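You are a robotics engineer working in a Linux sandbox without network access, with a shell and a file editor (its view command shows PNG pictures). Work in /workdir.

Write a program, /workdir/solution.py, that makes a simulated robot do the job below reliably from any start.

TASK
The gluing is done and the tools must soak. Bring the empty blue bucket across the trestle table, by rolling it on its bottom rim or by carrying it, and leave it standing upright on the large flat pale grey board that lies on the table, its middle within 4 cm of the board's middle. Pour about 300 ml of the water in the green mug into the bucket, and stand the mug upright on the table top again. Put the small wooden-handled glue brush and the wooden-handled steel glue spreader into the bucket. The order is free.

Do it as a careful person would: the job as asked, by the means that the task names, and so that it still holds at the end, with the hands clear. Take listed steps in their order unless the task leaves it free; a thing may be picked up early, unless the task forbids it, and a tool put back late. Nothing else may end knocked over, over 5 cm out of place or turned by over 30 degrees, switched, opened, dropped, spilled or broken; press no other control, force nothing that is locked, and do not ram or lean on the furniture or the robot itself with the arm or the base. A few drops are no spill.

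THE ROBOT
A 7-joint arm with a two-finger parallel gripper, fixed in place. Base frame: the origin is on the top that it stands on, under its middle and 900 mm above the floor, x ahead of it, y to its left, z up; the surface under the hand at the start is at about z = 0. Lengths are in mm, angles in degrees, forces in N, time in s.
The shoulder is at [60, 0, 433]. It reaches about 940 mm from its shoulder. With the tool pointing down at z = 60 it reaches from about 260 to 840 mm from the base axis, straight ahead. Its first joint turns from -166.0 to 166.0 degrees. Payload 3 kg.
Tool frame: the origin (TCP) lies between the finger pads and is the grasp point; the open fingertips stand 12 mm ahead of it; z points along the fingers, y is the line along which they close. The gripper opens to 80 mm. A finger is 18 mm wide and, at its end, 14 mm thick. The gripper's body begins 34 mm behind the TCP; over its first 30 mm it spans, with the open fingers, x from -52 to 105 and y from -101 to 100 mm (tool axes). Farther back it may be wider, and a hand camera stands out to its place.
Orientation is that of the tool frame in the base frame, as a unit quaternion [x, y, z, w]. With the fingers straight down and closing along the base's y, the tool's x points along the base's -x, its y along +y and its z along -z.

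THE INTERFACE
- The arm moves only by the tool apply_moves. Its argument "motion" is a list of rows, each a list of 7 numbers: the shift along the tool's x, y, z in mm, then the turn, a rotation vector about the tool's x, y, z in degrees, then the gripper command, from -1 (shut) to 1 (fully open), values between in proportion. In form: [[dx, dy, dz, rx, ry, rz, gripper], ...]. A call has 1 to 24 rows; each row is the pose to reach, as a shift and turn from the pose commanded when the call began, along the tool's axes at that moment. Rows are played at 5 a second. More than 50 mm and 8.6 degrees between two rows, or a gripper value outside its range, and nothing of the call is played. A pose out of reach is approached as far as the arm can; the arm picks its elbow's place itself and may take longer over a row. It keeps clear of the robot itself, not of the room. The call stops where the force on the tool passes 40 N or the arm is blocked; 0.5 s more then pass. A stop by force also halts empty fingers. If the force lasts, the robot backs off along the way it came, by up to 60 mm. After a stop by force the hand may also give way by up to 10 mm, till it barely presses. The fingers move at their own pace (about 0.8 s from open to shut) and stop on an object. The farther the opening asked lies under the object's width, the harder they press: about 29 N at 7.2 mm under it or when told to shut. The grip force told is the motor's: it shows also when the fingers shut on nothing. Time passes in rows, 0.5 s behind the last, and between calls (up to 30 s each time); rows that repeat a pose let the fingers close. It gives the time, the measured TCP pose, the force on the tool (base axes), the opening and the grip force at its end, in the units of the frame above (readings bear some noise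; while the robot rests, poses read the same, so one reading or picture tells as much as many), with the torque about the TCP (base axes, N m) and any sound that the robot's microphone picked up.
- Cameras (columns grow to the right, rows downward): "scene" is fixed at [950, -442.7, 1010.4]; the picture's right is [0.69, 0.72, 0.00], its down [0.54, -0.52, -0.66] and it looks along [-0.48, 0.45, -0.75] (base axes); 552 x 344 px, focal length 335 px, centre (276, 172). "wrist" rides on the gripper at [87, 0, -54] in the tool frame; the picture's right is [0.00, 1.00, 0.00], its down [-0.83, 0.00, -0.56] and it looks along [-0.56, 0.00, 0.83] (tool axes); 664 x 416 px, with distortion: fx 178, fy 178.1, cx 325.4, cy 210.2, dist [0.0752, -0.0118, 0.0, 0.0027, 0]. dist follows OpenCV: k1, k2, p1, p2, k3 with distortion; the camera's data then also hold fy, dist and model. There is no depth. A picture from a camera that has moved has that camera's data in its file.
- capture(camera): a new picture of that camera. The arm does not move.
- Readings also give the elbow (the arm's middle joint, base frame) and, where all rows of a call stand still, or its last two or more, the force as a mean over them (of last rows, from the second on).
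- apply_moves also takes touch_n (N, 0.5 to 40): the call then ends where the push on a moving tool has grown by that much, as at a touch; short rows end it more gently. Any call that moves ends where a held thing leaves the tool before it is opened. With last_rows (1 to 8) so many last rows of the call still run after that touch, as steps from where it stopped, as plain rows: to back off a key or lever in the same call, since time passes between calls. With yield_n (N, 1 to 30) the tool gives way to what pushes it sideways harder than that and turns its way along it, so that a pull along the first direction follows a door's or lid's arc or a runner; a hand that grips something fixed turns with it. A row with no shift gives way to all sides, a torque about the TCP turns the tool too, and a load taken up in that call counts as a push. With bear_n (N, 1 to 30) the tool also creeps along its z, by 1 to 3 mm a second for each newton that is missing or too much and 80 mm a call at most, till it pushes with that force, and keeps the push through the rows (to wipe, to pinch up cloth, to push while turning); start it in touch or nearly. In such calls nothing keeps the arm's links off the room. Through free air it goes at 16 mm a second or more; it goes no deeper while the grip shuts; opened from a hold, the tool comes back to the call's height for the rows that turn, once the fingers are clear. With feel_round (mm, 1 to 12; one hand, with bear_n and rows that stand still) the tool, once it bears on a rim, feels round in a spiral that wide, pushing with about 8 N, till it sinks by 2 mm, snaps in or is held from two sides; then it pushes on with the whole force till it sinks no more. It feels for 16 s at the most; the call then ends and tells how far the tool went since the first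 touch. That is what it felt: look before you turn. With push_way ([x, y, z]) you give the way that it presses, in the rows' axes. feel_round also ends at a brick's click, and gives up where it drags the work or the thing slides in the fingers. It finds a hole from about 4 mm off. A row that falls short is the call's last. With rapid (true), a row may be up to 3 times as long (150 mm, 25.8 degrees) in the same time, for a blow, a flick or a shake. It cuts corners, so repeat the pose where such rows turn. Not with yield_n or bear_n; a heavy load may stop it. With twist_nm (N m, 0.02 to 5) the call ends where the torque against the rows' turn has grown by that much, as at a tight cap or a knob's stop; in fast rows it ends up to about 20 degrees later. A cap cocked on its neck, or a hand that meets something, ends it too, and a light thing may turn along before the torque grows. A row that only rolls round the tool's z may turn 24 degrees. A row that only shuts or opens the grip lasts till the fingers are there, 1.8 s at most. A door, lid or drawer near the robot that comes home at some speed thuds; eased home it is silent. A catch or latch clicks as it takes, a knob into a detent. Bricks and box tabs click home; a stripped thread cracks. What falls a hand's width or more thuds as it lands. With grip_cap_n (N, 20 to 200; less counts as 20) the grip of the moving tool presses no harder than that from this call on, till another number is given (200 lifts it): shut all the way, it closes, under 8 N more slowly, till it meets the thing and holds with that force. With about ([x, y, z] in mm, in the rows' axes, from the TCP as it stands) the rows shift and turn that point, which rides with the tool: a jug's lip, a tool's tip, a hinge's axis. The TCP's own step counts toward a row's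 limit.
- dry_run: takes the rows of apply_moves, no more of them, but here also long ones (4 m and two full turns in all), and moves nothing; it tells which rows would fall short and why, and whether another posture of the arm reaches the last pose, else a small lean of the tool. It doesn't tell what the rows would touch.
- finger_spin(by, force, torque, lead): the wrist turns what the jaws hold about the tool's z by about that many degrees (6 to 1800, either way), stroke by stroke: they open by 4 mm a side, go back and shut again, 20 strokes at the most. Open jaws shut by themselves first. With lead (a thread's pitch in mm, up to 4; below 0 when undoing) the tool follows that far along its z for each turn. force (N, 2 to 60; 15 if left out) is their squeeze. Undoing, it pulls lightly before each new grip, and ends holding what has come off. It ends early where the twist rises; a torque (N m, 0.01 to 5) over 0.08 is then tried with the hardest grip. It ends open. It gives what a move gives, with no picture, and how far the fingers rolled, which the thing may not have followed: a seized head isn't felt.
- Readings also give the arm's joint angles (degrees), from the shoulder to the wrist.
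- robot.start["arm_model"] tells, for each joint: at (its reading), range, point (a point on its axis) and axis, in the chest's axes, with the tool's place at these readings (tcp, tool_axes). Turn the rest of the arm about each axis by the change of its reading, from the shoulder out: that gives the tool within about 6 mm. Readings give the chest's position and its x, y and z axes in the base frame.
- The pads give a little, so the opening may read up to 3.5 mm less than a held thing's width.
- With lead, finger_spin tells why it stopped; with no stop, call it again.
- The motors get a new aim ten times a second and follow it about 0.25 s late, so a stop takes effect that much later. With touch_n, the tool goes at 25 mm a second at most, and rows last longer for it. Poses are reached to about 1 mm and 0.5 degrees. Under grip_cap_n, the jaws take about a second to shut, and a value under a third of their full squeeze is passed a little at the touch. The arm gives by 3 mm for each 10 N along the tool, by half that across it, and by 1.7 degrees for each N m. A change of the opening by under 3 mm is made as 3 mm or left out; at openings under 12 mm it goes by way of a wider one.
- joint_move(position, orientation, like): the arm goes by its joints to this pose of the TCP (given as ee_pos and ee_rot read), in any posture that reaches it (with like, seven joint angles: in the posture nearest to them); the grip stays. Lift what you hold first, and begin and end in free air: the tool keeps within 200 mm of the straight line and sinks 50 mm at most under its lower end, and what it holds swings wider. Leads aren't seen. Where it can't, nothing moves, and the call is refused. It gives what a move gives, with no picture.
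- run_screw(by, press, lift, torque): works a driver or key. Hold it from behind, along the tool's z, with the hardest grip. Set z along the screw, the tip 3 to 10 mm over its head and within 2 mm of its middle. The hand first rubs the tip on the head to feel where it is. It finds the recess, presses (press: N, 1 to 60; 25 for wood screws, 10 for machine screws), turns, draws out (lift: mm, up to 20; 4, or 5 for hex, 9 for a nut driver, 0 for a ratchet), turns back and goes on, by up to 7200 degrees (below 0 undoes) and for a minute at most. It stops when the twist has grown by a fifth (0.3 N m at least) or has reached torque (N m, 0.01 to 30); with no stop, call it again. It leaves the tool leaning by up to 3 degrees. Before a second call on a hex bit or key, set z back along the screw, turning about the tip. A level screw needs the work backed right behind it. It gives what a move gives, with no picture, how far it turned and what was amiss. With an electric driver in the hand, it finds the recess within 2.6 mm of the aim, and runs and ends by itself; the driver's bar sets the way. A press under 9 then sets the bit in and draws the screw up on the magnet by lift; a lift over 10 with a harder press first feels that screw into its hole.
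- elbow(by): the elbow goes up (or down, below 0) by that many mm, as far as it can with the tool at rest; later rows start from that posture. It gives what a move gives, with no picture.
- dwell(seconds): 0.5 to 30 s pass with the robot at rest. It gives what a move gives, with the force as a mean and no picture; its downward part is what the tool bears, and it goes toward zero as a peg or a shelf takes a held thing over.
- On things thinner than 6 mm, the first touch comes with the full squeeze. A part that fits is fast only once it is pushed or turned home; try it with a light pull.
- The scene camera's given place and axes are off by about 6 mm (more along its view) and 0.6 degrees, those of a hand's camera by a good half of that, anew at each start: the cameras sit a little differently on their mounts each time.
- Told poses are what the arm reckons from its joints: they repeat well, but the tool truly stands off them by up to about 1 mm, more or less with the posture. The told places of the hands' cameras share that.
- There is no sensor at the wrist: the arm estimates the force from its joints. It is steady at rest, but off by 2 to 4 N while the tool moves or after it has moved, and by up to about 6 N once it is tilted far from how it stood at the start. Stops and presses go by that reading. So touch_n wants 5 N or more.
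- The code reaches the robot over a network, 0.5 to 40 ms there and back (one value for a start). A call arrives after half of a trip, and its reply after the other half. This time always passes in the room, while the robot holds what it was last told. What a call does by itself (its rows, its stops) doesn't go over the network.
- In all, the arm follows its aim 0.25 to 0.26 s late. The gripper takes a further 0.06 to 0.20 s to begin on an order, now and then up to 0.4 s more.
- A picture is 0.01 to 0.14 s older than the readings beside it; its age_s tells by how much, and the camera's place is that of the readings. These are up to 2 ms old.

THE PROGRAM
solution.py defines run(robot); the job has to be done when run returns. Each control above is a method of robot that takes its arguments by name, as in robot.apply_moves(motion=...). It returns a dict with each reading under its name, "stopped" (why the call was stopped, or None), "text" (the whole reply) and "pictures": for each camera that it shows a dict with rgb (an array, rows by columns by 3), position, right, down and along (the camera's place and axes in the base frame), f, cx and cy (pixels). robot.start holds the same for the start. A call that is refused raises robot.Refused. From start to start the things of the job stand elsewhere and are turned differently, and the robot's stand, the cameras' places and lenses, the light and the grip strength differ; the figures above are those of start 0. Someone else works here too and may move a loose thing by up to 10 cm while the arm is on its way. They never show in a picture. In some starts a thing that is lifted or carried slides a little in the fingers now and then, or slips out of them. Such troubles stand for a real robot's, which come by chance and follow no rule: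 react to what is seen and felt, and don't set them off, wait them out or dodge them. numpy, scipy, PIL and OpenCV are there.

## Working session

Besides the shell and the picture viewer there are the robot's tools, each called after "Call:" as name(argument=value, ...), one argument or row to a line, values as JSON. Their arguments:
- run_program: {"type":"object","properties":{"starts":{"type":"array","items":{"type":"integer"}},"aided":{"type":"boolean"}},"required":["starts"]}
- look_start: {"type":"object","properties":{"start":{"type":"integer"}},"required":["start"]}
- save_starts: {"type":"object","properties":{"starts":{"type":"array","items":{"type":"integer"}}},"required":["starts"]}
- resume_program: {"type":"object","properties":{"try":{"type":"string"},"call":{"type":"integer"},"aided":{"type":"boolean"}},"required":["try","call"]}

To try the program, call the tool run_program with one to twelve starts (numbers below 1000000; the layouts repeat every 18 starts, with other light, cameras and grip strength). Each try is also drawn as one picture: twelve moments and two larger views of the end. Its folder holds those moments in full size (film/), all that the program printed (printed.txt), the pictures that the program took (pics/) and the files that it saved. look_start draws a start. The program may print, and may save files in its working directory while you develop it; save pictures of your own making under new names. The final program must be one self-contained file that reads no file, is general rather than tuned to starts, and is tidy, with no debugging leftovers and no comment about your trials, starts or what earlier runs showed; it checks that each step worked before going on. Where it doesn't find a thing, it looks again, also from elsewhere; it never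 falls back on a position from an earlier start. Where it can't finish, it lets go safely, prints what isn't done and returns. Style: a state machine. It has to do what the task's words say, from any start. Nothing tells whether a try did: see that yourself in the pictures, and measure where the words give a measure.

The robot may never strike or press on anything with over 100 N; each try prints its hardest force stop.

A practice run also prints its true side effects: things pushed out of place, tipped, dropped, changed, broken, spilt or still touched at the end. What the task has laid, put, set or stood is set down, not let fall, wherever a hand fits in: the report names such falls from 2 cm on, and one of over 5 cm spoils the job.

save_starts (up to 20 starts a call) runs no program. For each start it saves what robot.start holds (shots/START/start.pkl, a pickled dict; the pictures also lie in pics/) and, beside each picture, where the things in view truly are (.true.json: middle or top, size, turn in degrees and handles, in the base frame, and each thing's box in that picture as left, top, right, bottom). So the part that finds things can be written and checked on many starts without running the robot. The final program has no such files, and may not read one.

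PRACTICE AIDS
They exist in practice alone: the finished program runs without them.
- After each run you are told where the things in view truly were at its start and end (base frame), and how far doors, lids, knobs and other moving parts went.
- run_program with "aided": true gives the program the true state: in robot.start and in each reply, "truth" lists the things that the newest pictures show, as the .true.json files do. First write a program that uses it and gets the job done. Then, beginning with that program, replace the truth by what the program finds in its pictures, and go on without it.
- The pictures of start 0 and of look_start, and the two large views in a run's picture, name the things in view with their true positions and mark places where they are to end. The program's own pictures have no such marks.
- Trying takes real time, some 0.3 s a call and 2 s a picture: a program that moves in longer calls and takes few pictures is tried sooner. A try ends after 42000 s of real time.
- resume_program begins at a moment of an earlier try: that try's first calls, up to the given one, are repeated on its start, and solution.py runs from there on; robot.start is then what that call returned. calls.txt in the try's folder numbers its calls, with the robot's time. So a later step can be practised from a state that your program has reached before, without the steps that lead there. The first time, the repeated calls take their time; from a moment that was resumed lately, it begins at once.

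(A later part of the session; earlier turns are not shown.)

```bash
cd /workdir && cat src/g_arm* src/h_grips*
```

```text
# ---------------------------------------------------------------- planning

Post = namedtuple("Post", "place radius height")
Option = namedtuple("Option", "poses bonus detail", defaults=(0.0, None))
Plan = namedtuple("Plan", "poses posture detail")
ROBOT_POSTS = [Post(np.array([-25.0, 40.0, 0.0]), 178, 102), Post(np.array([100.0, 170.0, 0.0]), 67, 102),
               Post(np.array([100.0, -90.0, 0.0]), 66, 102)]
HAND_BALLS = np.array([[0, y, z, 28] for y in (-78, -39, 0, 39, 78) for z in (-58, -85)]
                      + [[0, 0, -130, 52], [0, 0, -190, 55], [0, 0, -240, 52], [87, 0, -62, 30], [-32, 0, -75, 28]],
                      float)


def gap(places, post):
    """How far these places are from an upright cylinder."""
    return np.hypot(np.maximum(0, span(places - post.place) - post.radius), np.maximum(0, places[..., 2] - post.height))


class Planner:
    """The arm's geometry, worked on many postures at once, to choose among ways of doing a step."""
    EASY = np.array([0.0, 0.0, 0.0, 110.0, 0.0, 70.0, -45.0])
    PULL = np.array([0.1, 0.1, 1.0, 0.1, 0.3, 0.1, 0.05])
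    STRAIGHT_ELBOW = 30.0

    def __init__(self, start):
        model = start["arm_model"]
        chest = np.array(start["chest position"], float)
        self.at = np.array(model["at"], float)
        self.low, self.high = np.array(model["range"], float).T
        self.low[3] = max(self.low[3], self.STRAIGHT_ELBOW)
        self.point = np.array(model["point"], float) + chest
        self.axis = np.array([unit(axis) for axis in model["axis"]])
        self.tcp = np.array(model["tcp"], float) + chest
        self.tool = Rotation.from_matrix(np.array(model["tool_axes"], float).T).as_matrix()

    def forward(self, postures):
        """The TCP's places, the hand's axes, and each joint's point and axis."""
        angles = np.radians(postures - self.at)[..., None, None]
        rotation, shift = np.tile(np.eye(3), (len(postures), 1, 1)), np.zeros((len(postures), 3))
        points, axes = [], []
        for joint, (point, axis) in enumerate(zip(self.point, self.axis)):
            points.append(rotation @ point + shift)
            axes.append(rotation @ axis)
            skew, angle = np.cross(np.eye(3), axis), angles[:, joint]
            rotation = rotation @ (np.eye(3) + np.sin(angle) * skew + (1 - np.cos(angle)) * (skew @ skew))
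            shift = points[-1] - rotation @ point
        return rotation @ self.tcp + shift, rotation @ self.tool, np.stack(points, 1), np.stack(axes, 1)

    def solve(self, postures, places, turns, rounds, ease):
        """Postures near the given ones that reach the poses, and by how much they miss them."""
        for left in range(rounds, -1, -1):
            tcp, hand, points, axes = self.forward(postures)
            error = np.hstack([(places - tcp) / 300, Rotation.from_matrix(turns @ hand.transpose(0, 2, 1)).as_rotvec()])
            size = np.linalg.norm(error, axis=1)
            if not left:
                break
            error *= np.minimum(1, 0.4 / (size + 1e-9))[:, None]
            rates = np.concatenate([np.cross(axes, tcp[:, None] - points) / 300, axes], 2)
            jacobian = rates.transpose(0, 2, 1)
            inverse = rates @ np.linalg.inv(jacobian @ rates + 1e-3 * np.eye(6))
            wish = self.PULL * (self.EASY - postures)
            wish += 3 * (np.maximum(0, self.low + 25 - postures) - np.maximum(0, postures - self.high + 25))
            wish = np.radians(wish)[..., None] * ease * (left > 3)
            step = wish + inverse @ (error[..., None] - jacobian @ wish)
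            postures = np.clip(postures + np.degrees(step[..., 0]), self.low, self.high)
        return postures, size * 300

    def seeds(self, places, turns):
        """Elbow-up postures from which to solve for these poses."""
        postures = np.tile([0.0, 15.0, 0.0, 110.0, 0.0, 55.0, 0.0], (len(places), 1))
        postures[:, 0] = np.degrees(np.arctan2(places[:, 1], places[:, 0]))
        rest = self.forward(postures)[1].transpose(0, 2, 1) @ turns
        roll = np.degrees(np.arctan2(rest[:, 1, 0] - rest[:, 0, 1], rest[:, 0, 0] + rest[:, 1, 1]))
        middle = (self.low[6] + self.high[6]) / 2
        postures[:, 6] = np.clip(middle + wrap(roll - middle), self.low[6], self.high[6])
        return postures

    def clearance(self, postures, posts):
        """How far the forearm, the wrist and the hand keep from the posts."""
        tcp, hand, points, axes = self.forward(postures)
        elbow, wrist = points[:, 3], points[:, 4]
        arm = [elbow + (wrist - elbow) * part for part in (0, 0.25, 0.5, 0.75, 1)]
        arm += [wrist + axes[:, 5] * 70, wrist - axes[:, 5] * 70]
        balls = np.concatenate([np.stack(arm, 1), tcp[:, None] + HAND_BALLS[:, :3] @ hand.transpose(0, 2, 1)], 1)
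        radii = np.r_[80, 80, 80, 80, 65, 55, 55, HAND_BALLS[:, 3]]
        return np.min([(gap(balls, post) - radii).min(1) for post in posts], 0)

    def rank(self, options, posts):
        """Plans for those options whose poses the arm can follow with room to spare, the best first."""
        if not options:
            return []
        places, turns = (np.array([[pose[k] for pose in option.poses] for option in options]) for k in (0, 1))
        first, miss = self.solve(self.seeds(places[:, 0], turns[:, 0]), places[:, 0], turns[:, 0], 40, 0.1)
        postures, margin, clear = first, 25.0, 40.0
        for k in range(places.shape[1]):
            before = postures
            postures, missed = self.solve(postures, places[:, k], turns[:, k], 10, 0.03)
            miss = np.maximum(miss, missed)
            margin = np.minimum(margin, np.minimum(postures - self.low, self.high - postures).min(1))
            for between in ((before + postures) / 2, postures):
                clear = np.minimum(clear, self.clearance(between, posts))
        score = margin + clear - 0.05 * np.abs(first[:, 4]) + [option.bonus for option in options]
        good = (miss < 2) & (margin > 7) & (clear > 12)
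        return [Plan(options[k].poses, first[k], options[k].detail) for k in np.argsort(-score) if good[k]]

    def choose(self, options, posts, aim):
        plans = self.rank(options, posts)
        if not plans:
            raise Setback(f"there is no safe way to {aim}")
        return plans[0]


# ---------------------------------------------------------------- moving

CAMERA = np.array([87.0, 0.0, -54.0])
TRAVEL_HEIGHT = 400.0


class Arm:
    """The robot's controls in terms of base-frame poses, with each move checked."""

    def __init__(self, robot):
        self.robot = robot
        self.mount = None
        self.pose = self.width = None
        self._note(robot.start)
        self.command = float(np.clip(self.width / 40 - 1, -1, 1))

    def _note(self, reply):
        self.pose = Pose(np.array(reply["ee_pos"], float), Rotation.from_quat(reply["ee_rot"]).as_matrix())
        self.width = reply["gripper_width"]
        return reply.get("stopped")

    def _play(self, poses, step, step_turn, **settings):
        """Move through the poses in rows of at most this size; gives the reason for a stop, if there was one."""
        rows, last = [], self.pose
        for pose in poses:
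            size = max(np.linalg.norm(pose.place - last.place) / step,
                       np.linalg.norm(turn_between(last.axes, pose.axes)) / step_turn)
            rows += straight(last, pose, max(1, int(np.ceil(size))))
            last = pose
        for first in range(0, len(rows), 24):
            motion = [[*(row.place - self.pose.place) @ self.pose.axes, *turn_between(self.pose.axes, row.axes),
                       self.command] for row in rows[first:first + 24]]
            stopped = self._note(self.robot.apply_moves(motion=np.array(motion).tolist(), **settings))
            if stopped:
                return stopped
            self._check_arrival(rows[first:first + 24][-1])
        return None

    def _check_arrival(self, pose):
        if (np.linalg.norm(pose.place - self.pose.place) > 15
                or np.linalg.norm(turn_between(self.pose.axes, pose.axes)) > 7):
            raise Setback("the arm fell short of its aim")

    def move(self, *poses, step=30.0, step_turn=6.0):
        stopped = self._play(poses, step, step_turn)
        if stopped:
            raise Setback(stopped)

    def feel(self, pose, force, step=5.0):
        """Move gently toward the pose until something pushes back with this force; gives the way left to go."""
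        stopped = self._play([pose], step, 2.0, touch_n=force)
        if stopped and "as was asked" not in stopped:
            raise Setback(stopped)
        return float(np.linalg.norm(pose.place - self.pose.place)) if stopped else 0.0

    def reach(self, pose, within):
        """Feel the way to a pose that should be free."""
        if self.feel(pose, 8) > within and self.feel(pose, 8) > within:
            raise Setback("something is in the hand's way")

    def rise(self, height=TRAVEL_HEIGHT):
        if self.pose.place[2] < height - 10:
            self.move(raised(self.pose, min(80.0, height - self.pose.place[2])), overhead(self.pose, height))

    def fly(self, plan, height=TRAVEL_HEIGHT):
        """Go up, and over the things by the joints to the plan's first pose."""
        pose = plan.poses[0]
        self.rise(height)
        stopped = self._note(self.robot.joint_move(
            position=pose.place.tolist(), orientation=Rotation.from_matrix(pose.axes).as_quat().tolist(),
            like=plan.posture.tolist()))
        if stopped:
            raise Setback(stopped)
        self._check_arrival(pose)

    def jaws(self, opening):
        self.command = opening / 40 - 1
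        self._note(self.robot.apply_moves(motion=[[0, 0, 0, 0, 0, 0, self.command]] * (3 if opening else 5)))

    def wait(self, seconds):
        self._note(self.robot.dwell(seconds=seconds))

    def look(self):
        view = View(self.robot.capture(camera="wrist")["pictures"]["wrist"], self.pose, self.width)
        return view if self.mount is None else view.mounted(self.mount)

    def look_from_afar(self):
        return View(self.robot.capture(camera="scene")["pictures"]["scene"])


def camera_at(place, yaw, lean):
    """The hand's pose that puts its camera at this place."""
    axes = pointing(yaw, lean)
    return Pose(place - axes @ CAMERA, axes)


# ---------------------------------------------------------------- grips and poses

WallPinch = namedtuple("WallPinch", "radius depth lean")
PINCH = {BUCKET: WallPinch(117.4, 13.0, 6.0), MUG: WallPinch(46.7, 26.0, 3.5)}
OPENING = {BUCKET: 50.0, MUG: 36.0, BRUSH: 46.0, SPREADER: 46.0}
WIDTHS = {BUCKET: (1.0, 16.0), MUG: (1.0, 9.0), BRUSH: (14.0, 34.0), SPREADER: (24.0, 34.0)}
END_LEAN = 36.0  # the farthest that the hand can lean back over a handle's end without touching the table
TOOL_HEIGHT = 500.0  # from here on a hanging tool clears the bucket
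FINGERTIPS = np.array([[x, y, 12.0] for x in (-9, 9) for y in (-37, 37)])
HAND_CORNERS = np.array([[x, side * y, -34.0] for x, y in ((-52, 30), (-22, 101), (22, 101), (105, 25))
                         for side in (-1, 0, 1)])
ToolGrip = namedtuple("ToolGrip", "station flip lean roll")


def wall_pinch(thing, foot, angle, side):
    """The hand pinching a round thing's wall at this bearing from its axis, with the fingers along its taper."""
    radius, depth, lean = PINCH[thing]
    return Pose(foot + heading(angle) * radius + UP * (thing.height - depth),
                turn(heading(angle + 90), lean) @ pointing(angle + side))


def pouring(bucket, way, side, tilt):
    """The hand's pose that tilts the mug toward this bearing, with its lip over the bucket's middle."""
    rise = 25 + MUG.height * np.cos(np.radians(tilt)) + 45 * max(0.0, 1 - tilt / 30)
    lip = bucket + heading(way) * 10 + UP * (BUCKET.height + rise)
    upright = wall_pinch(MUG, -heading(way) * MUG.top_radius - UP * MUG.height, way + 180, side)
    tipped = turn(heading(way + 90), tilt)
    return Pose(lip + tipped @ upright.place, tipped @ upright.axes)


def tilt_that_leaves(water):
    """The mug's tilt at which it holds just this much."""
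    tilts = np.arange(86.0, 0.0, -1.0)
    return float(np.interp(water, [water_held(MUG.height, tilt) for tilt in tilts], tilts))


def end_grip(tool):
    return ToolGrip(tool.end_station, 0, -END_LEAN, 0)


def tool_pinch(lying, grip):
    """The hand astride a lying tool, with its fingertips just over the table."""
    axes = turn(heading(lying.yaw), grip.roll) @ pointing(lying.yaw + grip.flip, grip.lean)
    height = 2 - (FINGERTIPS @ axes[2]).min()
    return Pose(at_height(lying.middle + heading(lying.yaw) * grip.station, height), axes)


def hand_room(clutter, pose, under):
    """How far the parts of the hand that are lower than this keep from what lies on the table."""
    parts = pose.place + np.vstack([FINGERTIPS, HAND_CORNERS]) @ pose.axes.T
    return float(clutter.room(parts[parts[:, 2] < under]).min())


def approach(pose):
    top = overhead(pose, TOOL_HEIGHT)
    return [top, *straight(top, raised(pose, 130), 2), pose]


def laying(tool, lying, grip):
    """The hand's way down on an arc round the tool's far end, which lays the tool flat even if it hangs down."""
    pose = tool_pinch(lying, grip)
    far_end = -heading(lying.yaw) * np.sign(grip.station) * (tool.length / 2 + abs(grip.station))
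    arc = [Pose(pose.place + far_end * (1 - np.cos(angle)) + UP * span(far_end) * np.sin(angle), pose.axes)
           for angle in np.radians(np.arange(90, -1, -15))]
    return [overhead(arc[0], TOOL_HEIGHT), *arc]


def lowering(bucket, yaw, tip, slant):
    """The hand centred in the bucket with the tool's tip on its floor, the tool leaning slightly toward yaw."""
    lean = slant - 6
    axes = pointing(yaw, lean)
    return Pose(bucket + heading(yaw) * 62 * np.sin(np.radians(lean)) + UP * (3 - (axes @ tip)[2]), axes)
```

```bash
cd /workdir && cat src/i_job*
```

```text
# ---------------------------------------------------------------- the job

POUR = 300.0
Held = namedtuple("Held", "thing plan grip view")


class Job:
    """A state machine: each state is a method that does one step, checks it and returns the next state."""

    def __init__(self, robot):
        self.refused = robot.Refused
        self.arm, self.planner = Arm(robot), Planner(robot.start)
        self.views, self.clutter = [], None
        self.bucket = self.board = self.mug = self.mug_handle = self.jar = None
        self.bucket_home = self.bucket_placed = self.table = None
        self.pinched_at = []
        self.first_water = self.water = self.last_tilt = None
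        self.clinging = 27.0
        self.lying, self.soaking, self.ferried, self.blocked = {}, {}, set(), []
        self.held, self.opening = None, 80.0
        self.visits = Counter()

    def run(self):
        state = self.survey
        while state is not None:
            self.visits[state.__name__] += 1
            try:
                state = state()
            except (Setback, self.refused) as trouble:
                print(f"Setback in {state.__name__}: {trouble}")
                self.visits["setbacks"] += 1
                state = self.recover
            if state is not None and (self.visits["setbacks"] > 11 or self.visits[state.__name__] > 24):
                state = self.give_up

    # ---- what is known

    def posts(self, without=None):
        posts = list(ROBOT_POSTS)
        if self.bucket is not None and without is not BUCKET:
            posts.append(Post(self.bucket, BUCKET.top_radius, self.bucket[2] + BUCKET.height))
        if self.mug is not None and without is not MUG:
            posts.append(Post(self.mug, 53, MUG.height))
            handle = (self.mug, 95) if self.mug_handle is None else (self.mug + heading(self.mug_handle) * 70, 25)
            posts.append(Post(*handle, 108))
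        if self.jar is not None:
            posts.append(Post(self.jar, 85, JAR.height))
        return posts

    def poured(self):
        return 0.0 if self.first_water is None else self.first_water - self.water

    def needs_water(self):
        return self.first_water is None or (self.poured() < POUR - 30 and self.water > 30)

    def tools_left(self):
        return [tool for tool in (BRUSH, SPREADER) if tool not in self.soaking]

    def next_step(self):
        if self.bucket_placed is None:
            return self.grip_bucket
        if self.needs_water():
            return self.inspect_mug
        return self.grip_tool if self.tools_left() else self.finish

    def on_table(self, places):
        """How far these places lie inside the area spanned by things that stood on the table."""
        return -(places[..., :2] @ self.table[:, :2].T + self.table[:, 2]).max(-1)

    def free_places(self, room):
        places = Grid(*WORK_AREA, 30).points.reshape(-1, 3)
        return places[(self.clutter.room(places) > room) & (self.on_table(places) > 55)
                      & (board_gap(self.board, places) > 90) & (span(places) > 300) & (span(places) < 680)]

    # ---- looking

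    def go_and_look(self, poses, aim, height=TRAVEL_HEIGHT):
        self.arm.fly(self.planner.choose([Option([pose]) for pose in poses], self.posts(), aim), height)
        return self.arm.look()

    def sweep(self, radius, height, bearings):
        """Pictures of the table from these bearings, taken from the nearer end on."""
        bearings = sorted(bearings, reverse=bearing(self.arm.pose.place) > np.mean(bearings))
        return [self.go_and_look([camera_at(at_height(heading(angle) * radius, height), angle, -17)], "look round")
                for angle in bearings]

    def search(self, find, name):
        """What the finder makes of the latest pictures, or else of new ones from other places."""
        found = find(self.views)
        for radius, height in ((600, 520), (380, 700)):
            if found is None:
                found = find(self.sweep(radius, height, range(-75, 100, 34)))
        if found is None:
            raise Setback(f"the {name} is nowhere to be seen")
        return found

    def rim_of(self, thing, view, foot):
        seen = find_round([view], thing)
        rim = None if seen is None or span(seen - foot) > 45 else trace_rim(view, thing, at_height(seen, foot[2]))
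        if rim is None:
            raise Setback(f"the {thing.name} no longer stands where it was")
        return rim

    # ---- gripping and letting go

    def open_to(self, opening):
        self.opening = opening
        self.arm.jaws(opening)

    def close_on(self, thing, plan, grip):
        self.arm.reach(grip, 4)
        self.arm.jaws(0)
        least, most = WIDTHS[thing]
        if not least < self.arm.width < most:
            raise Setback(f"the fingers missed the {thing.name}")
        self.held = Held(thing, plan, grip, self.arm.look())

    def pinch_wall(self, thing, foot, plan):
        grip = plan.poses[1]
        self.arm.fly(plan)
        self.open_to(OPENING[thing])
        self.arm.move(raised(grip, PINCH[thing].depth + 36), step=20)
        if not stands_at(self.arm.look(), thing, foot, 10):
            raise Setback(f"the {thing.name} no longer stands where it was")
        self.close_on(thing, plan, grip)

    def check_hold(self, least):
        """Make sure that the round thing in the hand still looks as when it was gripped; gives the picture."""
        thing, view = self.held.thing, self.arm.look()
        same = likeness(self.held.view, view, thing)
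        if self.arm.width < WIDTHS[thing][0] or same < 0.3:
            raise Setback(f"the {thing.name} isn't in the hand")
        if same < least:
            raise Setback(f"the {thing.name} has slid in the fingers")
        return view

    def set_down(self, pose, highest=50.0):
        """Lower what the hand holds until the table bears it, open the fingers and draw them out."""
        thing = self.held.thing
        beyond, force = (10, 12 if thing is BUCKET else 9) if thing in PINCH else (1.5, 8)
        if self.arm.pose.place[2] > pose.place[2] + 70:
            self.arm.move(raised(pose, 65), step=15, step_turn=3)
        end = raised(pose, -beyond)
        if all(self.arm.feel(end, force, step=3) > beyond + most for most in (8, highest)):
            raise Setback(f"something is under the {thing.name}")
        self.held = None
        self.arm.jaws(self.opening)
        self.arm.move(raised(self.arm.pose, 70), step=15)

    def lay_down(self, plan):
        self.arm.fly(plan, TOOL_HEIGHT)
        self.arm.move(plan.poses[1])
        self.arm.move(*plan.poses[2:-1], step=12)
        self.set_down(plan.poses[-1], highest=np.inf)

    def put_back(self):
        thing, plan, grip, _ = self.held
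        here = self.arm.pose
        if thing in PINCH and span(here.place - grip.place) > 30:
            height = max(here.place[2], plan.poses[2].place[2])
            yaw = bearing(here.axes[:, 0]) - bearing(grip.axes[:, 0])
            level = Pose(at_height(here.place, height), turn(UP, yaw) @ grip.axes)
            way = swing(level, Pose(at_height(grip.place, height), grip.axes), 12)
            self.arm.move(level, *way, step=15, step_turn=2)
        elif thing not in PINCH:
            plans = self.plan_laying(thing, plan.detail)
            if plans:
                return self.lay_down(plans[0])
            self.arm.fly(plan, TOOL_HEIGHT)
            self.arm.move(raised(grip, 200))
            self.arm.feel(raised(grip, 60), 8)
        return self.set_down(grip, highest=np.inf)

    def let_go(self):
        """Put back what is still in the hand, open the fingers and go up."""
        if self.held is not None and self.arm.width > WIDTHS[self.held.thing][0] / 2:
            self.put_back()
        self.held = None
        self.arm.jaws(self.opening)
        self.arm.rise()

    # ---- states: finding things

    def survey(self):
        self.arm.rise()
        self.open_to(80)
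        self.views = self.sweep(500, 620, (-45, 10, 65))
        self.clutter = Clutter(self.views)
        self.bucket = self.search(lambda views: find_round(views, BUCKET), BUCKET.name)
        self.mug = self.search(lambda views: find_round(views, MUG), MUG.name)
        self.mug_handle = handle_bearing(self.views, self.mug)
        self.lying = find_tools(self.views, self.tools_left(), 0.45)
        jar = find_round(self.views + [self.arm.look_from_afar()], JAR)
        self.jar = self.jar if jar is None else jar
        if self.board is None:
            self.board = self.search(find_board, "board")
            self.bucket_home = self.bucket
            marks = [np.zeros(3), self.board.middle, *(lying.middle for lying in self.lying.values()),
                     *(self.bucket + RING * BUCKET.foot_radius), *(self.mug + RING * MUG.foot_radius)]
            self.table = ConvexHull(np.array(marks)[:, :2]).equations
        return self.inspect_bucket

    def inspect_bucket(self):
        foot = at_height(self.bucket, BOARD_TOP if board_gap(self.board, self.bucket) < -40 else 0)

        def look(roll):
            return self.go_and_look([Pose(foot + UP * 420, pointing(bearing(foot) + roll))], "look into the bucket")

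        views = [look(roll) for roll in ((-60, 45, 165) if self.arm.mount is None else (20,))]
        rims = [self.rim_of(BUCKET, view, foot) for view in views]
        if self.arm.mount is None:
            mount = fit_mount(views, [pixels for _, pixels in rims], rims[0][0])
            rims = [self.rim_of(BUCKET, view.mounted(mount), foot) for view in views]
            if max(span(rim - rims[0][0]) for rim, _ in rims) > 3:
                raise Setback("the bucket moved while it was being measured")
            self.arm.mount = mount
            self.views = [view.mounted(mount) for view in self.views]
        self.bucket = at_height(rims[-1][0], foot[2])
        if self.bucket_placed is not None and span(self.bucket - self.bucket_placed) < 4:
            return self.next_step()
        return self.inspect_board

    def inspect_board(self):
        middle = self.board.middle
        flanks = self.sweep(span(middle), 620, bearing(middle) + np.array([-36, 36]))
        seen = find_board(self.views + flanks, middle, 360)
        if seen is not None and (span(seen.middle - middle) > 20 or board_gap(seen, self.bucket) > 100):
            self.board = seen
        lenient = self.bucket_placed is not None or self.visits["carry_bucket"] > 2
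        placed = span(self.bucket - self.board.middle) < (33 if lenient else 27)
        self.bucket_placed = self.bucket if placed else None
        return self.next_step()

    # ---- states: the bucket

    def grip_bucket(self):
        start, goal, posts = self.bucket, self.board.middle, self.posts(without=BUCKET)
        nearest = min(posts, key=lambda post: gap(goal, post))
        goal = goal + heading(bearing(goal - nearest.place)) * np.clip(120 - gap(goal, nearest), 0, 16)
        way = np.array([pose.place for pose in swing(Pose(start, np.eye(3)), Pose(goal, np.eye(3)), 20)])
        near = [post.height for post in posts if span(way - post.place).min() < post.radius + 150]
        lift = 50 + max([25, *near]) * (span(goal - start) > 80)
        options = []
        for angle, side in product(range(0, 360, 20), (90, -90)):
            first, last = (wall_pinch(BUCKET, foot, bearing(foot) + angle, side) for foot in (start, goal))
            swung = np.array([foot + heading(bearing(foot) + angle) * 45 + UP * 90 for foot in (start, goal)])
            room = min(gap(swung, post).min() for post in posts) - 110
            again = any(abs(wrap(bearing(start) + angle - earlier)) < 30 for earlier in self.pinched_at)
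            poses = [overhead(first, TRAVEL_HEIGHT), first, raised(first, lift),
                     *swing(raised(first, lift), raised(last, lift), 6), last]
            options.append(Option(poses, 0.5 * min(room, 40) - 10 * again, bearing(start) + angle))
        plan = self.planner.choose(options, posts, "carry the bucket")
        self.pinched_at.append(plan.detail)
        self.pinch_wall(BUCKET, start, plan)
        return self.carry_bucket

    def carry_bucket(self):
        poses, grip = self.held.plan.poses, self.held.grip
        fit, foot = outline_fit(self.held.view, BUCKET, self.bucket)
        shifted = poses[-1].axes @ grip.axes.T @ (foot - self.bucket) * (fit > 0.85)
        above, end = (Pose(pose.place - shifted, pose.axes) for pose in poses[-2:])
        self.arm.move(raised(grip, 45), step=6)
        self.arm.move(poses[2], step=12)
        self.check_hold(0.5)
        self.arm.move(*poses[3:-2], above, step=20, step_turn=3)
        self.set_down(end)
        return self.survey

    # ---- states: the water

    def inspect_mug(self):
        poses = [camera_at(at_height(self.mug, 275), yaw, lean) for yaw in range(0, 360, 30) for lean in (-34, -26)]
        plan = self.planner.choose([Option([overhead(pose, TRAVEL_HEIGHT), pose]) for pose in poses],
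                                   self.posts(), "look into the mug")
        self.arm.fly(plan)
        self.open_to(80)
        far = self.arm.look()
        self.rim_of(MUG, far, self.mug)
        self.arm.move(plan.poses[1])
        near = self.arm.look()
        rim, pixels = self.rim_of(MUG, near, self.mug)
        self.mug = at_height(rim, 0)
        self.mug_handle = handle_bearing([far, near], self.mug)
        water = water_in_mug(near, rim, pixels)
        if water is None or self.mug_handle is None:
            raise Setback("the mug's water or handle can't be made out")
        self.water = water
        self.first_water = self.first_water or water
        if self.last_tilt is not None:
            self.clinging = float(np.clip(water - water_held(MUG.height, self.last_tilt), 0, 70))
        return self.grip_mug if self.needs_water() else self.survey

    def grip_mug(self):
        tilt = tilt_that_leaves(self.first_water - POUR - self.clinging)
        options = []
        for angle, side, swivel in product(range(0, 360, 15), (90, -90), range(-90, 91, 30)):
            if 45 < abs(wrap(angle - self.mug_handle)) < 120:
                grip = wall_pinch(MUG, self.mug, angle, side)
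                way = angle + 180 + bearing(self.bucket) - bearing(self.mug) + swivel
                over = pouring(self.bucket, way, side, 0)
                top = Pose(at_height(grip.place, over.place[2]), grip.axes)
                poses = [top, grip, top, *swing(top, over, 5),
                         *(pouring(self.bucket, way, side, part * tilt) for part in (0.25, 0.5, 0.75, 1))]
                options.append(Option(poses, -0.03 * abs(swivel), (way, side, tilt)))
        self.pinch_wall(MUG, self.mug, self.planner.choose(options, self.posts(without=MUG), "pour"))
        return self.pour

    def pour(self):
        poses, (way, side, tilt) = self.held.plan.poses, self.held.plan.detail
        least = 0.5

        def tip(start, end, rate):
            tilts = np.linspace(start, end, int(np.ceil(abs(end - start) / rate * 5)) + 1)[1:]
            self.arm.move(*(pouring(self.bucket, way, side, angle) for angle in tilts))

        self.arm.move(raised(self.held.grip, 50), step=5)
        self.arm.move(raised(self.held.grip, 110), step=12)
        self.check_hold(least)
        self.arm.move(*poses[2:8], step=15, step_turn=2)
        if not stands_at(self.check_hold(least), BUCKET, self.bucket, 20):
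            raise Setback("the bucket no longer stands where it was")
        brim = max(0.0, tilt_that_leaves(self.water) - 8)
        tip(0, brim, 10)
        self.last_tilt = tilt
        tip(brim, tilt, 3)
        self.arm.wait(3)
        tip(tilt, 0, 10)
        self.arm.wait(2)
        return self.return_mug

    def return_mug(self):
        """Stand the mug where it was, or, if it was in the way of a tool, on a free place."""
        here, grip = self.arm.pose, self.held.grip
        handles = np.array([lying.middle + heading(lying.yaw) * 50 for lying in self.lying.values()]).reshape(-1, 3)

        def option(foot, swivel, bonus):
            turned = turn(UP, bearing(foot) - bearing(self.mug) + swivel)
            end = Pose(foot + turned @ (grip.place - self.mug), turned @ grip.axes)
            way = swing(here, Pose(at_height(end.place, here.place[2]), end.axes), 6)
            return Option([here, *way, end], bonus, foot)

        plans = []
        if any(span(handles - self.mug) < 210):
            options = [option(foot, swivel, 0.15 * min(span(handles - foot).min(), 300)
                              + 0.15 * min(span(foot - self.bucket_home), 280) - 0.03 * abs(swivel))
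                       for foot in self.free_places(100) for swivel in (-40, 0, 40)]
            plans = self.planner.rank(options, self.posts(without=MUG))
        chosen = plans[0] if plans else option(self.mug, 0, 0)
        self.arm.move(*chosen.poses[1:-1], step=15, step_turn=2)
        self.set_down(chosen.poses[-1])
        self.mug, self.mug_handle = chosen.detail, None
        return self.inspect_mug

    # ---- states: the tools

    def plan_end_grip(self, tool, lying):
        pose = tool_pinch(lying, end_grip(tool))
        if tool not in self.ferried and hand_room(self.clutter, pose, 20) < 8:
            return []
        return self.planner.rank([Option(approach(pose), 0, end_grip(tool))], self.posts())

    def plan_any_grip(self, tool, lying):
        options = []
        for rank, flip, lean, roll in product(range(len(tool.stations)), (0, 180), range(-40, 20, 8), (0, -7, 7)):
            grip = ToolGrip(tool.stations[rank], flip, lean, roll)
            pose = tool_pinch(lying, grip)
            if pose.place[2] + (HAND_CORNERS @ pose.axes[2]).min() > 9:
                bonus = 2 * min(hand_room(self.clutter, pose, 20), 10) - 4 * rank - 0.1 * abs(lean) - abs(roll)
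                options.append(Option(approach(pose), bonus, grip))
        return next(([plan] for plan in self.planner.rank(options, self.posts())[:8]
                     if self.plan_laying(tool, plan.detail)), [])

    def plan_laying(self, tool, grip):
        """Ways to lay a tool held with this grip on a free place where it can then be gripped by its end."""
        options = []
        for middle, yaw in product(self.free_places(50), range(0, 360, 20)):
            line = middle + heading(yaw) * np.linspace(-100, 100, 7)[:, None]
            if self.on_table(line).min() > 0 and self.clutter.room(line).min() > 45:
                pose = tool_pinch(Lying(middle, yaw), end_grip(tool))
                room = min(self.clutter.room(line).min() - 30, hand_room(self.clutter, pose, 45))
                options.append(Option(approach(pose), 0.5 * min(room, 50) + 0.2 * min(self.on_table(line).min(), 60),
                                      Lying(middle, yaw)))
        regrips = self.planner.rank(sorted(options, key=lambda option: -option.bonus)[:900], self.posts())[:200]
        return self.planner.rank([Option(laying(tool, regrip.detail, grip), -0.1 * rank, regrip.detail)
                                  for rank, regrip in enumerate(regrips)], self.posts())

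    def grip_tool(self):
        left = self.tools_left()
        tool = next((tool for tool in left if tool in self.ferried), left[self.visits["setbacks"] // 3 % len(left)])
        if tool not in self.lying:
            self.lying[tool] = self.search(lambda views: find_tools(views, left, 0.5).get(tool), tool.name)
        lying = self.lying[tool]
        self.clutter.leave_out([(lying.middle + heading(lying.yaw) * station, 28) for station in range(-90, 101, 10)])
        plans = self.plan_end_grip(tool, lying) or self.plan_any_grip(tool, lying)
        if not plans:
            raise Setback(f"there is no safe way to pick up the {tool.name}")
        plan, grip = plans[0], plans[0].poses[-1]
        self.arm.fly(plan)
        self.open_to(OPENING[tool])
        for height in (130, 40):
            self.arm.move(raised(grip, height))
            seen = find_tools([self.arm.look()], left, 0.65, lying.middle, 200).get(tool)
            if seen is None or span(seen.middle - lying.middle) > 20 or abs(wrap(seen.yaw - lying.yaw)) > 10:
                raise Setback(f"the {tool.name} no longer lies where it was")
            grip = tool_pinch(seen, plan.detail)
        self.arm.move(raised(grip, 30), step=12)
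        self.close_on(tool, plan, grip)
        self.arm.move(raised(grip, 130), step=12)
        if self.arm.width < WIDTHS[tool][0]:
            raise Setback(f"the {tool.name} isn't in the hand")
        return self.soak_tool if plan.detail == end_grip(tool) else self.ferry_tool

    def ferry_tool(self):
        tool = self.held.thing
        self.lay_down(self.plan_laying(tool, self.held.plan.detail)[0])
        self.ferried.add(tool)
        return self.survey

    def held_tool(self, view):
        """The held tool's tip and slant."""
        tool = self.held.thing
        fit, tip, slant = tool_in_hand(view, tool, tool.end_station, 90 - END_LEAN)
        if self.arm.width < WIDTHS[tool][0] or fit < 0.4 or not 10 < slant < 63 or np.linalg.norm(tip) < 160:
            raise Setback(f"the {tool.name} has slid in the fingers")
        return tip, slant

    def soak_tool(self):
        tool, foot = self.held.thing, self.bucket
        beside = [Pose(foot + heading(yaw + side) * 230 + UP * (TOOL_HEIGHT + 10), pointing(yaw, -8))
                  for yaw, side in product(range(0, 360, 30), (90, -90))]
        view = self.go_and_look(beside, "look at the bucket", TOOL_HEIGHT)
        if not stands_at(view, BUCKET, foot, 10):
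            raise Setback("the bucket no longer stands where it was")
        tip, slant = self.held_tool(view)
        options = []
        for yaw in range(0, 360, 10):
            low = lowering(foot, yaw, tip, slant)
            bonus = -sum(0.6 * abs(abs(wrap(yaw - other)) - 125) for other in self.soaking.values())
            bonus -= 40 * sum(abs(wrap(yaw - other)) < 35 for other in self.blocked)
            top = Pose(at_height(low.place, TOOL_HEIGHT + 20), low.axes)
            options.append(Option([top, raised(low, 150), low], bonus, yaw))
        plan = self.planner.choose(options, self.posts(without=BUCKET), f"lower the {tool.name} into the bucket")
        self.arm.fly(plan, TOOL_HEIGHT)
        if np.linalg.norm(self.held_tool(self.arm.look())[0] - tip) > 20:
            return self.soak_tool
        self.arm.move(plan.poses[1], step=15)
        end = raised(plan.poses[2], -12)
        if all(self.arm.feel(end, 7) > 12 + most for most in (10, 35)):
            self.blocked.append(plan.detail)
            self.arm.move(plan.poses[0], step=15)
            return self.soak_tool
        self.arm.move(raised(self.arm.pose, -1.5))
        self.held = None
        self.open_to(52)
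        self.arm.move(plan.poses[1], step=10)
        self.arm.move(plan.poses[0])
        self.soaking[tool] = plan.detail
        self.ferried.discard(tool)
        return self.survey

    # ---- states: recovering and ending

    def recover(self):
        self.let_go()
        return self.survey

    def give_up(self):
        try:
            self.let_go()
        except (Setback, self.refused) as trouble:
            print(f"Couldn't clear the hand: {trouble}")
        return self.report()

    def finish(self):
        self.arm.rise(520)
        return self.report()

    def report(self):
        undone = [f"the {tool.name} isn't in the bucket" for tool in self.tools_left()]
        if abs(self.poured() - POUR) > 50:
            undone.insert(0, f"about {self.poured():.0f} ml were poured instead of {POUR:.0f}")
        if self.bucket_placed is None:
            undone.insert(0, "the bucket isn't on the board's middle")
        print("Not done: " + "; ".join(undone) if undone else
              f"Done: the bucket is {span(self.bucket - self.board.middle):.0f} mm from the board's middle "
              f"and holds about {self.poured():.0f} ml and both tools.")


def run(robot):
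    Job(robot).run()
```

```bash
cd /workdir && cat src/c_round* src/d_mug* src/e_board* src/f_tools*
```

```text
# ---------------------------------------------------------------- round things

Round = namedtuple("Round", "name colour least height top_radius foot_radius coloured_from")
BUCKET = Round("bucket", "blue", 0.08, 250.0, 121.5, 100.0, 0.0)
MUG = Round("mug", "green", 0.15, 120.0, 49.6, 43.0, 0.0)
JAR = Round("jar", "yellow", 0.22, 208.0, 58.0, 58.0, 208.0)
WORK_AREA = (np.array([350.0, 0.0, 0.0]), 800)
RING = heading(np.arange(0, 360, 4))


def in_reach(points):
    """Which of these places lie in the sector that the arm works in."""
    return (span(points) > 200) & (span(points) < 1100) & (points[..., 0] > -0.4 * span(points))


def coloured(view, thing):
    """1 where the picture has the thing's colour (holes filled), 0 where it hasn't, NaN where it can't tell."""
    mask = ndimage.binary_fill_holes(ndimage.binary_dilation(getattr(view, thing.colour) > thing.least, iterations=4))
    mask = ndimage.binary_erosion(mask, iterations=4, border_value=1)
    hidden = view.hidden | (((view.blue > BUCKET.least) | (view.green > MUG.least)) & ~mask)
    return np.where(hidden, np.nan, mask)


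def find_round(views, thing):
    """Where an upright round thing stands: the place at which all of its level slices have its colour."""
    grid = Grid(*WORK_AREA, 5)
    masks = [coloured(view, thing) for view in views]

    def fill(height, radius):
        layers = np.array([view.sample(mask, grid.at(height)) for view, mask in zip(views, masks)])
        disc = grid.disc(radius)
        seen = correlate(np.isfinite(layers).sum(0), disc)
        return correlate(np.nansum(layers, 0), disc) / np.maximum(seen, 0.6 * disc.sum())

    fills = [fill(height, np.interp(height, (0, thing.height), (thing.foot_radius, thing.top_radius)))
             for height in np.linspace(thing.coloured_from, thing.height, 3)]
    stands_out = fill(thing.height, 1.7 * thing.top_radius) < 0.8
    score = np.mean(fills, 0) * (np.min(fills, 0) > 0.55) * stands_out * in_reach(grid.points)
    if score.max() < 0.75:
        return None
    labels = ndimage.label(score > score.max() - 0.015)[0]
    return grid.points[labels == labels[peak(score)]].mean(0)


def edge_pixels(view, image, middle, radius, width):
    """Pixels at which the image falls most steeply on lines that cross a level circle outward."""
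    radii = np.linspace(radius - width, radius + width, 61)
    points = middle + RING[:, None] * radii[:, None]
    values = view.sample(image, points)
    fall = -ndimage.gaussian_filter1d(values, min(4.0, 30 / width), axis=1, order=1, mode="nearest")
    whole = np.isfinite(fall).all(1)
    best = np.argmax(np.nan_to_num(fall), 1)
    strength = np.nan_to_num(fall).max(1)
    if whole.sum() < 10:
        return np.zeros((0, 2))
    keep = whole & (best > 1) & (best < len(radii) - 2) & (strength > 0.25 * np.median(strength[whole]))
    return view.project(points[np.arange(len(RING)), best][keep])


def circle_misses(view, pixels, middle, radius):
    return np.linalg.norm(view.on_plane(pixels, middle[2]) - middle, axis=1) - radius


def trace_rim(view, thing, foot):
    """The rim's middle and outer edge in a picture from above it, or None where no such rim shows near that foot."""
    middle = foot + UP * thing.height
    radius = thing.top_radius
    image = np.minimum(getattr(view, thing.colour), 2 * thing.least)
    for width in (0.25, 0.1, 0.06):
        pixels = edge_pixels(view, image, middle, radius, width * thing.top_radius)
        if len(pixels) < 35:
            return None
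        fit = least_squares(lambda x: circle_misses(view, pixels, at_height(x, middle[2]), x[2]),
                            [middle[0], middle[1], radius], loss="cauchy", f_scale=0.01 * thing.top_radius)
        middle, radius = at_height(fit.x, middle[2]), fit.x[2]
    fits = np.abs(fit.fun) < 0.03 * thing.top_radius
    if fits.sum() < 35 or abs(radius / thing.top_radius - 1) > 0.12:
        return None
    return middle, pixels[fits]


def fit_mount(views, rims, middle):
    """The hand camera's error on its mount and the bucket's middle, from its rim seen with the hand turned about."""
    spread = np.array([3.0, 3.0, 6.0, 0.35, 0.35, 0.35])

    def misses(x):
        rim = at_height(x[6:], middle[2])
        parts = [circle_misses(view.mounted(x[:6]), pixels, rim, BUCKET.top_radius)
                 for view, pixels in zip(views, rims)]
        return np.concatenate(parts + [x[:6] / spread * 2.0])

    return least_squares(misses, np.r_[np.zeros(6), middle[:2]], loss="soft_l1", f_scale=2.0).x[:6]


def outline_fit(view, thing, foot):
    """How well a picture fits the outline of the thing standing upright near this place, and where it then stands."""
    mask = coloured(view, thing)[::5, ::5]
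    labels, count = ndimage.label(mask == 1)
    areas = np.bincount(labels.ravel(), minlength=count + 2) * (np.arange(count + 2) > 0)
    known = np.isfinite(mask)
    patch = (areas[labels] > 0.15 * areas.max())[known]
    rays = view.rays(view.pixels[::5, ::5][known])
    heights = np.linspace(0, thing.height, 16)
    slices = [view.origin[:2] + rays[:, :2] * (foot[2] + height - view.origin[2]) / np.minimum(rays[:, 2:], -1e-3)
              for height in heights]
    radii = np.interp(heights, (0, thing.height), (thing.foot_radius, thing.top_radius))

    def overlap(feet):
        inside = np.any([span(hits - feet[:, None]) < radius for hits, radius in zip(slices, radii)], 0)
        return (inside & patch).sum(1) / np.maximum((inside | patch).sum(1), 1)

    fit, place = climb(overlap, foot[:2], (10, 10), 3)
    return fit, at_height(place, foot[2])


def stands_at(view, thing, foot, within):
    fit, place = outline_fit(view, thing, foot)
    return fit > 0.6 and span(place - foot) < within


def likeness(before, now, thing):
    """The share that a held thing's patches in two pictures of the hand's camera have in common."""
    first, second = (getattr(view, thing.colour) > thing.least for view in (before, now))
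    return (first & second).sum() / max((first | second).sum(), 1)

# ---------------------------------------------------------------- the mug and its water

MUG_FLOOR = 3.0


def mug_bore(height):
    """The mug's inner radius at this height over its foot."""
    return 46.6 - 0.057 * (MUG.height - height)


def water_held(level, tilt=0.0):
    """Millilitres under a water surface that meets the wall at this height on the side to which the mug tilts."""
    heights = np.linspace(MUG_FLOOR, level, 200)
    bore = mug_bore(heights)
    shore = np.clip((mug_bore(level) - (level - heights) / np.tan(np.radians(max(tilt, 1e-3)))) / bore, -1, 1)
    areas = bore ** 2 * (np.arccos(shore) - shore * np.sqrt(1 - shore ** 2))
    return float(areas.mean() * (level - MUG_FLOOR) / 1000)


def handle_bearing(views, foot):
    """The way in which the mug's handle points, or None."""
    points = foot + UP * 100 + RING[:, None] * np.array([62.0, 70.0, 78.0])[:, None]
    shown = np.hstack([view.sample(view.green, points) for view in views])
    share = (shown > MUG.least).sum(1) / np.maximum(np.isfinite(shown).sum(1), 3)
    share = ndimage.gaussian_filter1d(share, 1.5, mode="wrap")
    return bearing(RING[np.argmax(share)]) if share.max() > 0.3 else None


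def water_in_mug(view, rim, pixels):
    """Millilitres in the mug, from how much smaller the water's edge shows than the rim in a picture from above."""
    rim = least_squares(lambda x: circle_misses(view, pixels, x, MUG.top_radius), rim, loss="soft_l1", f_scale=0.5).x
    levels = np.arange(MUG_FLOOR, MUG.height - 10, 0.5)[:, None, None]
    middles = rim + UP * (levels - MUG.height)
    outside, inside = (view.sample(view.green, middles + RING * (mug_bore(levels) + gap)) for gap in (1.2, -1.2))
    contrast = ndimage.gaussian_filter1d(np.nan_to_num(outside - inside).mean(1), 2)
    return water_held(levels[np.argmax(contrast), 0, 0]) if contrast.max() > 0.04 else None


# ---------------------------------------------------------------- the board

BOARD_SIZE = (250.0, 360.0)
BOARD_TOP = 8.0
Board = namedtuple("Board", "middle yaw")


def pale_surface(view):
    """The picture's lightness where it shows something pale and plain in colour, NaN elsewhere."""
    other = (view.blue > BUCKET.least) | (view.green > MUG.least) | (view.warm > 0.25)
    other |= view.light < view.table_light - 0.9
    return np.where(ndimage.binary_dilation(other, iterations=2), np.nan, view.light)


def side_evidence(layers, length):
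    """For each cell, how much of a sharp edge of this length (in cells) shows along its column, and how much could."""
    piece = np.ones((length // 5, 1)) / (length // 5)
    edge = seen = 0
    for layer in layers:
        slope = np.gradient(layer, axis=1)
        slope -= (np.roll(slope, 3, 1) + np.roll(slope, -3, 1)) / 2
        known = correlate(np.isfinite(slope), piece) > 0.99
        step = ndimage.maximum_filter1d(np.abs(correlate(np.nan_to_num(slope), piece)), 3, axis=1)
        edge, seen = edge + known * step ** 2 / (step ** 2 + 0.012 ** 2), seen + known
    whole = np.ones((length - len(piece), 1)) / (length - len(piece))
    return correlate(edge, whole), correlate(seen, whole)


def find_board(views, middle=WORK_AREA[0], reach=WORK_AREA[1]):
    """The board's pose, or None: a rectangle of its size with edges all round and none inside."""
    grid = Grid(middle, reach, 4)
    flats = [view.sample(pale_surface(view), grid.at(BOARD_TOP / 2)) for view in views]
    size = len(grid.points)
    width, length = (int(round(side / grid.cell / 2)) for side in BOARD_SIZE)
    best, board = 0.48, None
    for yaw in range(0, 180, 2):
        warp = cv2.getRotationMatrix2D((size // 2, size // 2), yaw, 1.0)
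        layers = [cv2.warpAffine(flat, warp, (size, size), borderValue=np.nan) for flat in flats]
        long_edge, long_seen = side_evidence(layers, 2 * length)
        short_edge, short_seen = (part.T for part in side_evidence([layer.T for layer in layers], 2 * width))
        long_side, short_side = (long_edge + 0.1) / (long_seen + 0.3), (short_edge + 0.1) / (short_seen + 0.3)
        sides = [np.roll(long_side, width, 1), np.roll(long_side, -width, 1),
                 np.roll(short_side, length, 0), np.roll(short_side, -length, 0)]
        inner = np.maximum(ndimage.maximum_filter1d(long_side, 2 * width - 12, axis=1),
                           ndimage.maximum_filter1d(short_side, 2 * length - 12, axis=0))
        score = np.prod(sides, 0) ** 0.25 - inner / 2
        if score.max() > best:
            row, column = peak(score)
            offset = turn(UP, yaw) @ np.array([column - size // 2, row - size // 2, 0.0]) * grid.cell
            best, board = score.max(), Board(at_height(middle + offset, BOARD_TOP), yaw)
    return board


def board_gap(board, places):
    """How far these places lie outside the board's edge."""
    outside = np.abs((places - board.middle) @ turn(UP, board.yaw))[..., :2] - np.array(BOARD_SIZE) / 2
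    return outside.max(-1)


# ---------------------------------------------------------------- the two tools

WOOD, STEEL = 0.22, -0.07


class Tool:
    """A tool's flat outline: stations run from its middle toward the handle's end."""

    def __init__(self, name, length, thickness, parts, end_station, stations):
        self.name, self.length, self.thickness = name, length, thickness
        self.end_station, self.stations = end_station, stations
        along, across = np.meshgrid(np.arange(-length / 2 - 14, length / 2 + 15, 4), np.arange(-28, 29, 4))
        warmth = np.zeros(along.shape)
        for colour, places, widths in parts:
            inside = np.minimum(np.interp(along, places, widths) / 2 - np.abs(across),
                                np.minimum(along - places[0], places[-1] - along))
            warmth += colour * np.clip(0.5 + inside / 6, 0, 1)
        self.along, self.across, self.warmth = along.ravel(), across.ravel(), warmth.ravel()

    def match(self, views, middles, axes, sides, stride=1):
        """How well the pictures show the tool in each of these poses: 1 is perfect, 0 no better than nothing."""
        along, across, model = self.along[::stride], self.across[::stride], self.warmth[::stride]
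        points = middles[:, None] + along[:, None] * axes[:, None] + across[:, None] * sides[:, None]
        explained = total = shown = 0
        for view in views:
            warm = view.sample(view.tool_warmth, points)
            seen = np.isfinite(warm)
            count = np.maximum(seen.sum(1, keepdims=True), 1)
            error = np.nan_to_num(warm - model)
            expected = seen * (model - (seen * model).sum(1, keepdims=True) / count)
            error = seen * (error - error.sum(1, keepdims=True) / count)
            total += (expected ** 2).sum(1)
            explained += (expected ** 2 - error ** 2).sum(1)
            shown = np.maximum(shown, seen @ (model > WOOD / 2).astype(float) / (model > WOOD / 2).sum())
        return explained / (total + 1e-6) * np.minimum(1, shown / 0.8)


BRUSH = Tool("glue brush", 200.0, 15.0,
             [(WOOD, (-95, -33), (29, 30)), (STEEL, (-33, -1), (30, 30)),
              (WOOD, (-1, 28, 50, 70, 101), (27, 19, 29, 26, 12))], 78.0, (5, 52, -18, 75, -48))
SPREADER = Tool("glue spreader", 210.0, 18.0,
                [(STEEL, (-105, -4), (70, 34)), (WOOD, (-4, 106), (32, 32))], 85.0, (35, 18, 55, 80))
Lying = namedtuple("Lying", "middle yaw")


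def tool_guesses(views, tool, handles):
    """The tool's best poses with its handle at one of these places, each with its fit."""
    def score(poses, stride=1):
        middles = np.column_stack([poses[:, :2], np.full(len(poses), 0.65 * tool.thickness)])
        return tool.match(views, middles, heading(poses[:, 2]), heading(poses[:, 2] + 90), stride)

    rough = []
    for yaw in range(0, 360, 10):
        poses = np.column_stack([(handles - 55 * heading(yaw))[:, :2], np.full(len(handles), yaw)])
        scores = score(poses, 4)
        rough.append((scores.max(), poses[np.argmax(scores)]))
    for _, pose in sorted(rough, key=lambda guess: -guess[0])[:5]:
        fit, pose = climb(score, pose, (3, 3, 3), 3)
        yield fit, tool, Lying(at_height(pose, 0), pose[2])


def find_tools(views, tools, least, middle=WORK_AREA[0], reach=WORK_AREA[1]):
    """How each of these tools lies, as far as the pictures show it; one handle is never taken for two tools."""
    grid = Grid(middle, reach, 8)
    layers = np.array([view.sample(view.tool_warmth, grid.at(10)) for view in views])
    wooden = ((layers > 0.55 * WOOD) & (layers < 1.6 * WOOD)).sum(0) > 0.4 * np.maximum(np.isfinite(layers).sum(0), 1)
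    handles = grid.points[ndimage.binary_opening(wooden, np.ones((2, 2))) & in_reach(grid.points)][:2500]
    if not len(handles):
        return {}
    found = {}
    guesses = [guess for tool in tools for guess in tool_guesses(views, tool, handles)]
    for fit, tool, lying in sorted(guesses, key=lambda guess: -guess[0]):
        if fit > least and tool not in found and all(apart(lying, other) > 20 for other in found.values()):
            found[tool] = lying
    return found


def apart(one, other):
    """How near the middle lines of two lying tools come."""
    stations = np.linspace(-90, 90, 13)[:, None]
    first, second = (lying.middle + stations * heading(lying.yaw) for lying in (one, other))
    return np.linalg.norm(first[:, None] - second, axis=2).min()


def tool_in_hand(view, tool, station, slant):
    """The fit, the tip's place in the hand's axes and the slant from the fingers' line of a tool held by its end."""
    hand = view.hand

    def in_hand(guesses):
        slants = np.radians(guesses[:, :1])
        forward = np.hstack([np.sin(slants), 0 * slants, np.cos(slants)])
        return forward * guesses[:, 1:2] + np.cross(forward, [0, -1, 0]) * guesses[:, 2:], forward

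    def score(guesses):
        middles, forward = in_hand(guesses)
        sides = np.tile(hand.axes[:, 1], (len(guesses), 1))
        return tool.match([view], hand.place + middles @ hand.axes.T, -forward @ hand.axes.T, sides)

    fit, found = max((climb(score, np.array([slant - drop, station, 0.0]), (5, 6, 4), 3) for drop in (0, 22, 44)),
                     key=lambda result: result[0])
    middle, forward = (part[0] for part in in_hand(found[None]))
    return fit, middle + forward * tool.length / 2, found[0]


class Clutter:
    """Where on the table's plane something lies, or no picture shows what is there."""

    def __init__(self, views):
        self.grid = Grid(*WORK_AREA, 3)
        busy = seen = 0
        for view in views:
            light, warm = (view.sample(image, self.grid.at(4)) for image in (view.light, view.warm))
            known = ndimage.binary_erosion(np.isfinite(light), iterations=3)
            light = np.nan_to_num(light)
            contrast = ndimage.maximum_filter(light, 5) - ndimage.minimum_filter(light, 5)
            odd = (contrast > 0.25) | (np.abs(warm - 0.02) > 0.11) | (light < view.table_light - 0.8)
            busy, seen = busy + (odd & known), seen + known
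        self.taken = ndimage.binary_opening(busy > np.minimum(0.5 * seen, 1.5) - (seen == 0), np.ones((2, 2)))
        self.distance = None
        self.leave_out([])

    def leave_out(self, discs):
        """Count these discs (middle, radius) as bare from now on."""
        for middle, radius in discs:
            self.taken &= span(self.grid.points - middle) > radius
        self.distance = ndimage.distance_transform_edt(~self.taken) * self.grid.cell

    def room(self, places):
        return self.grid.read(self.distance, places)
```

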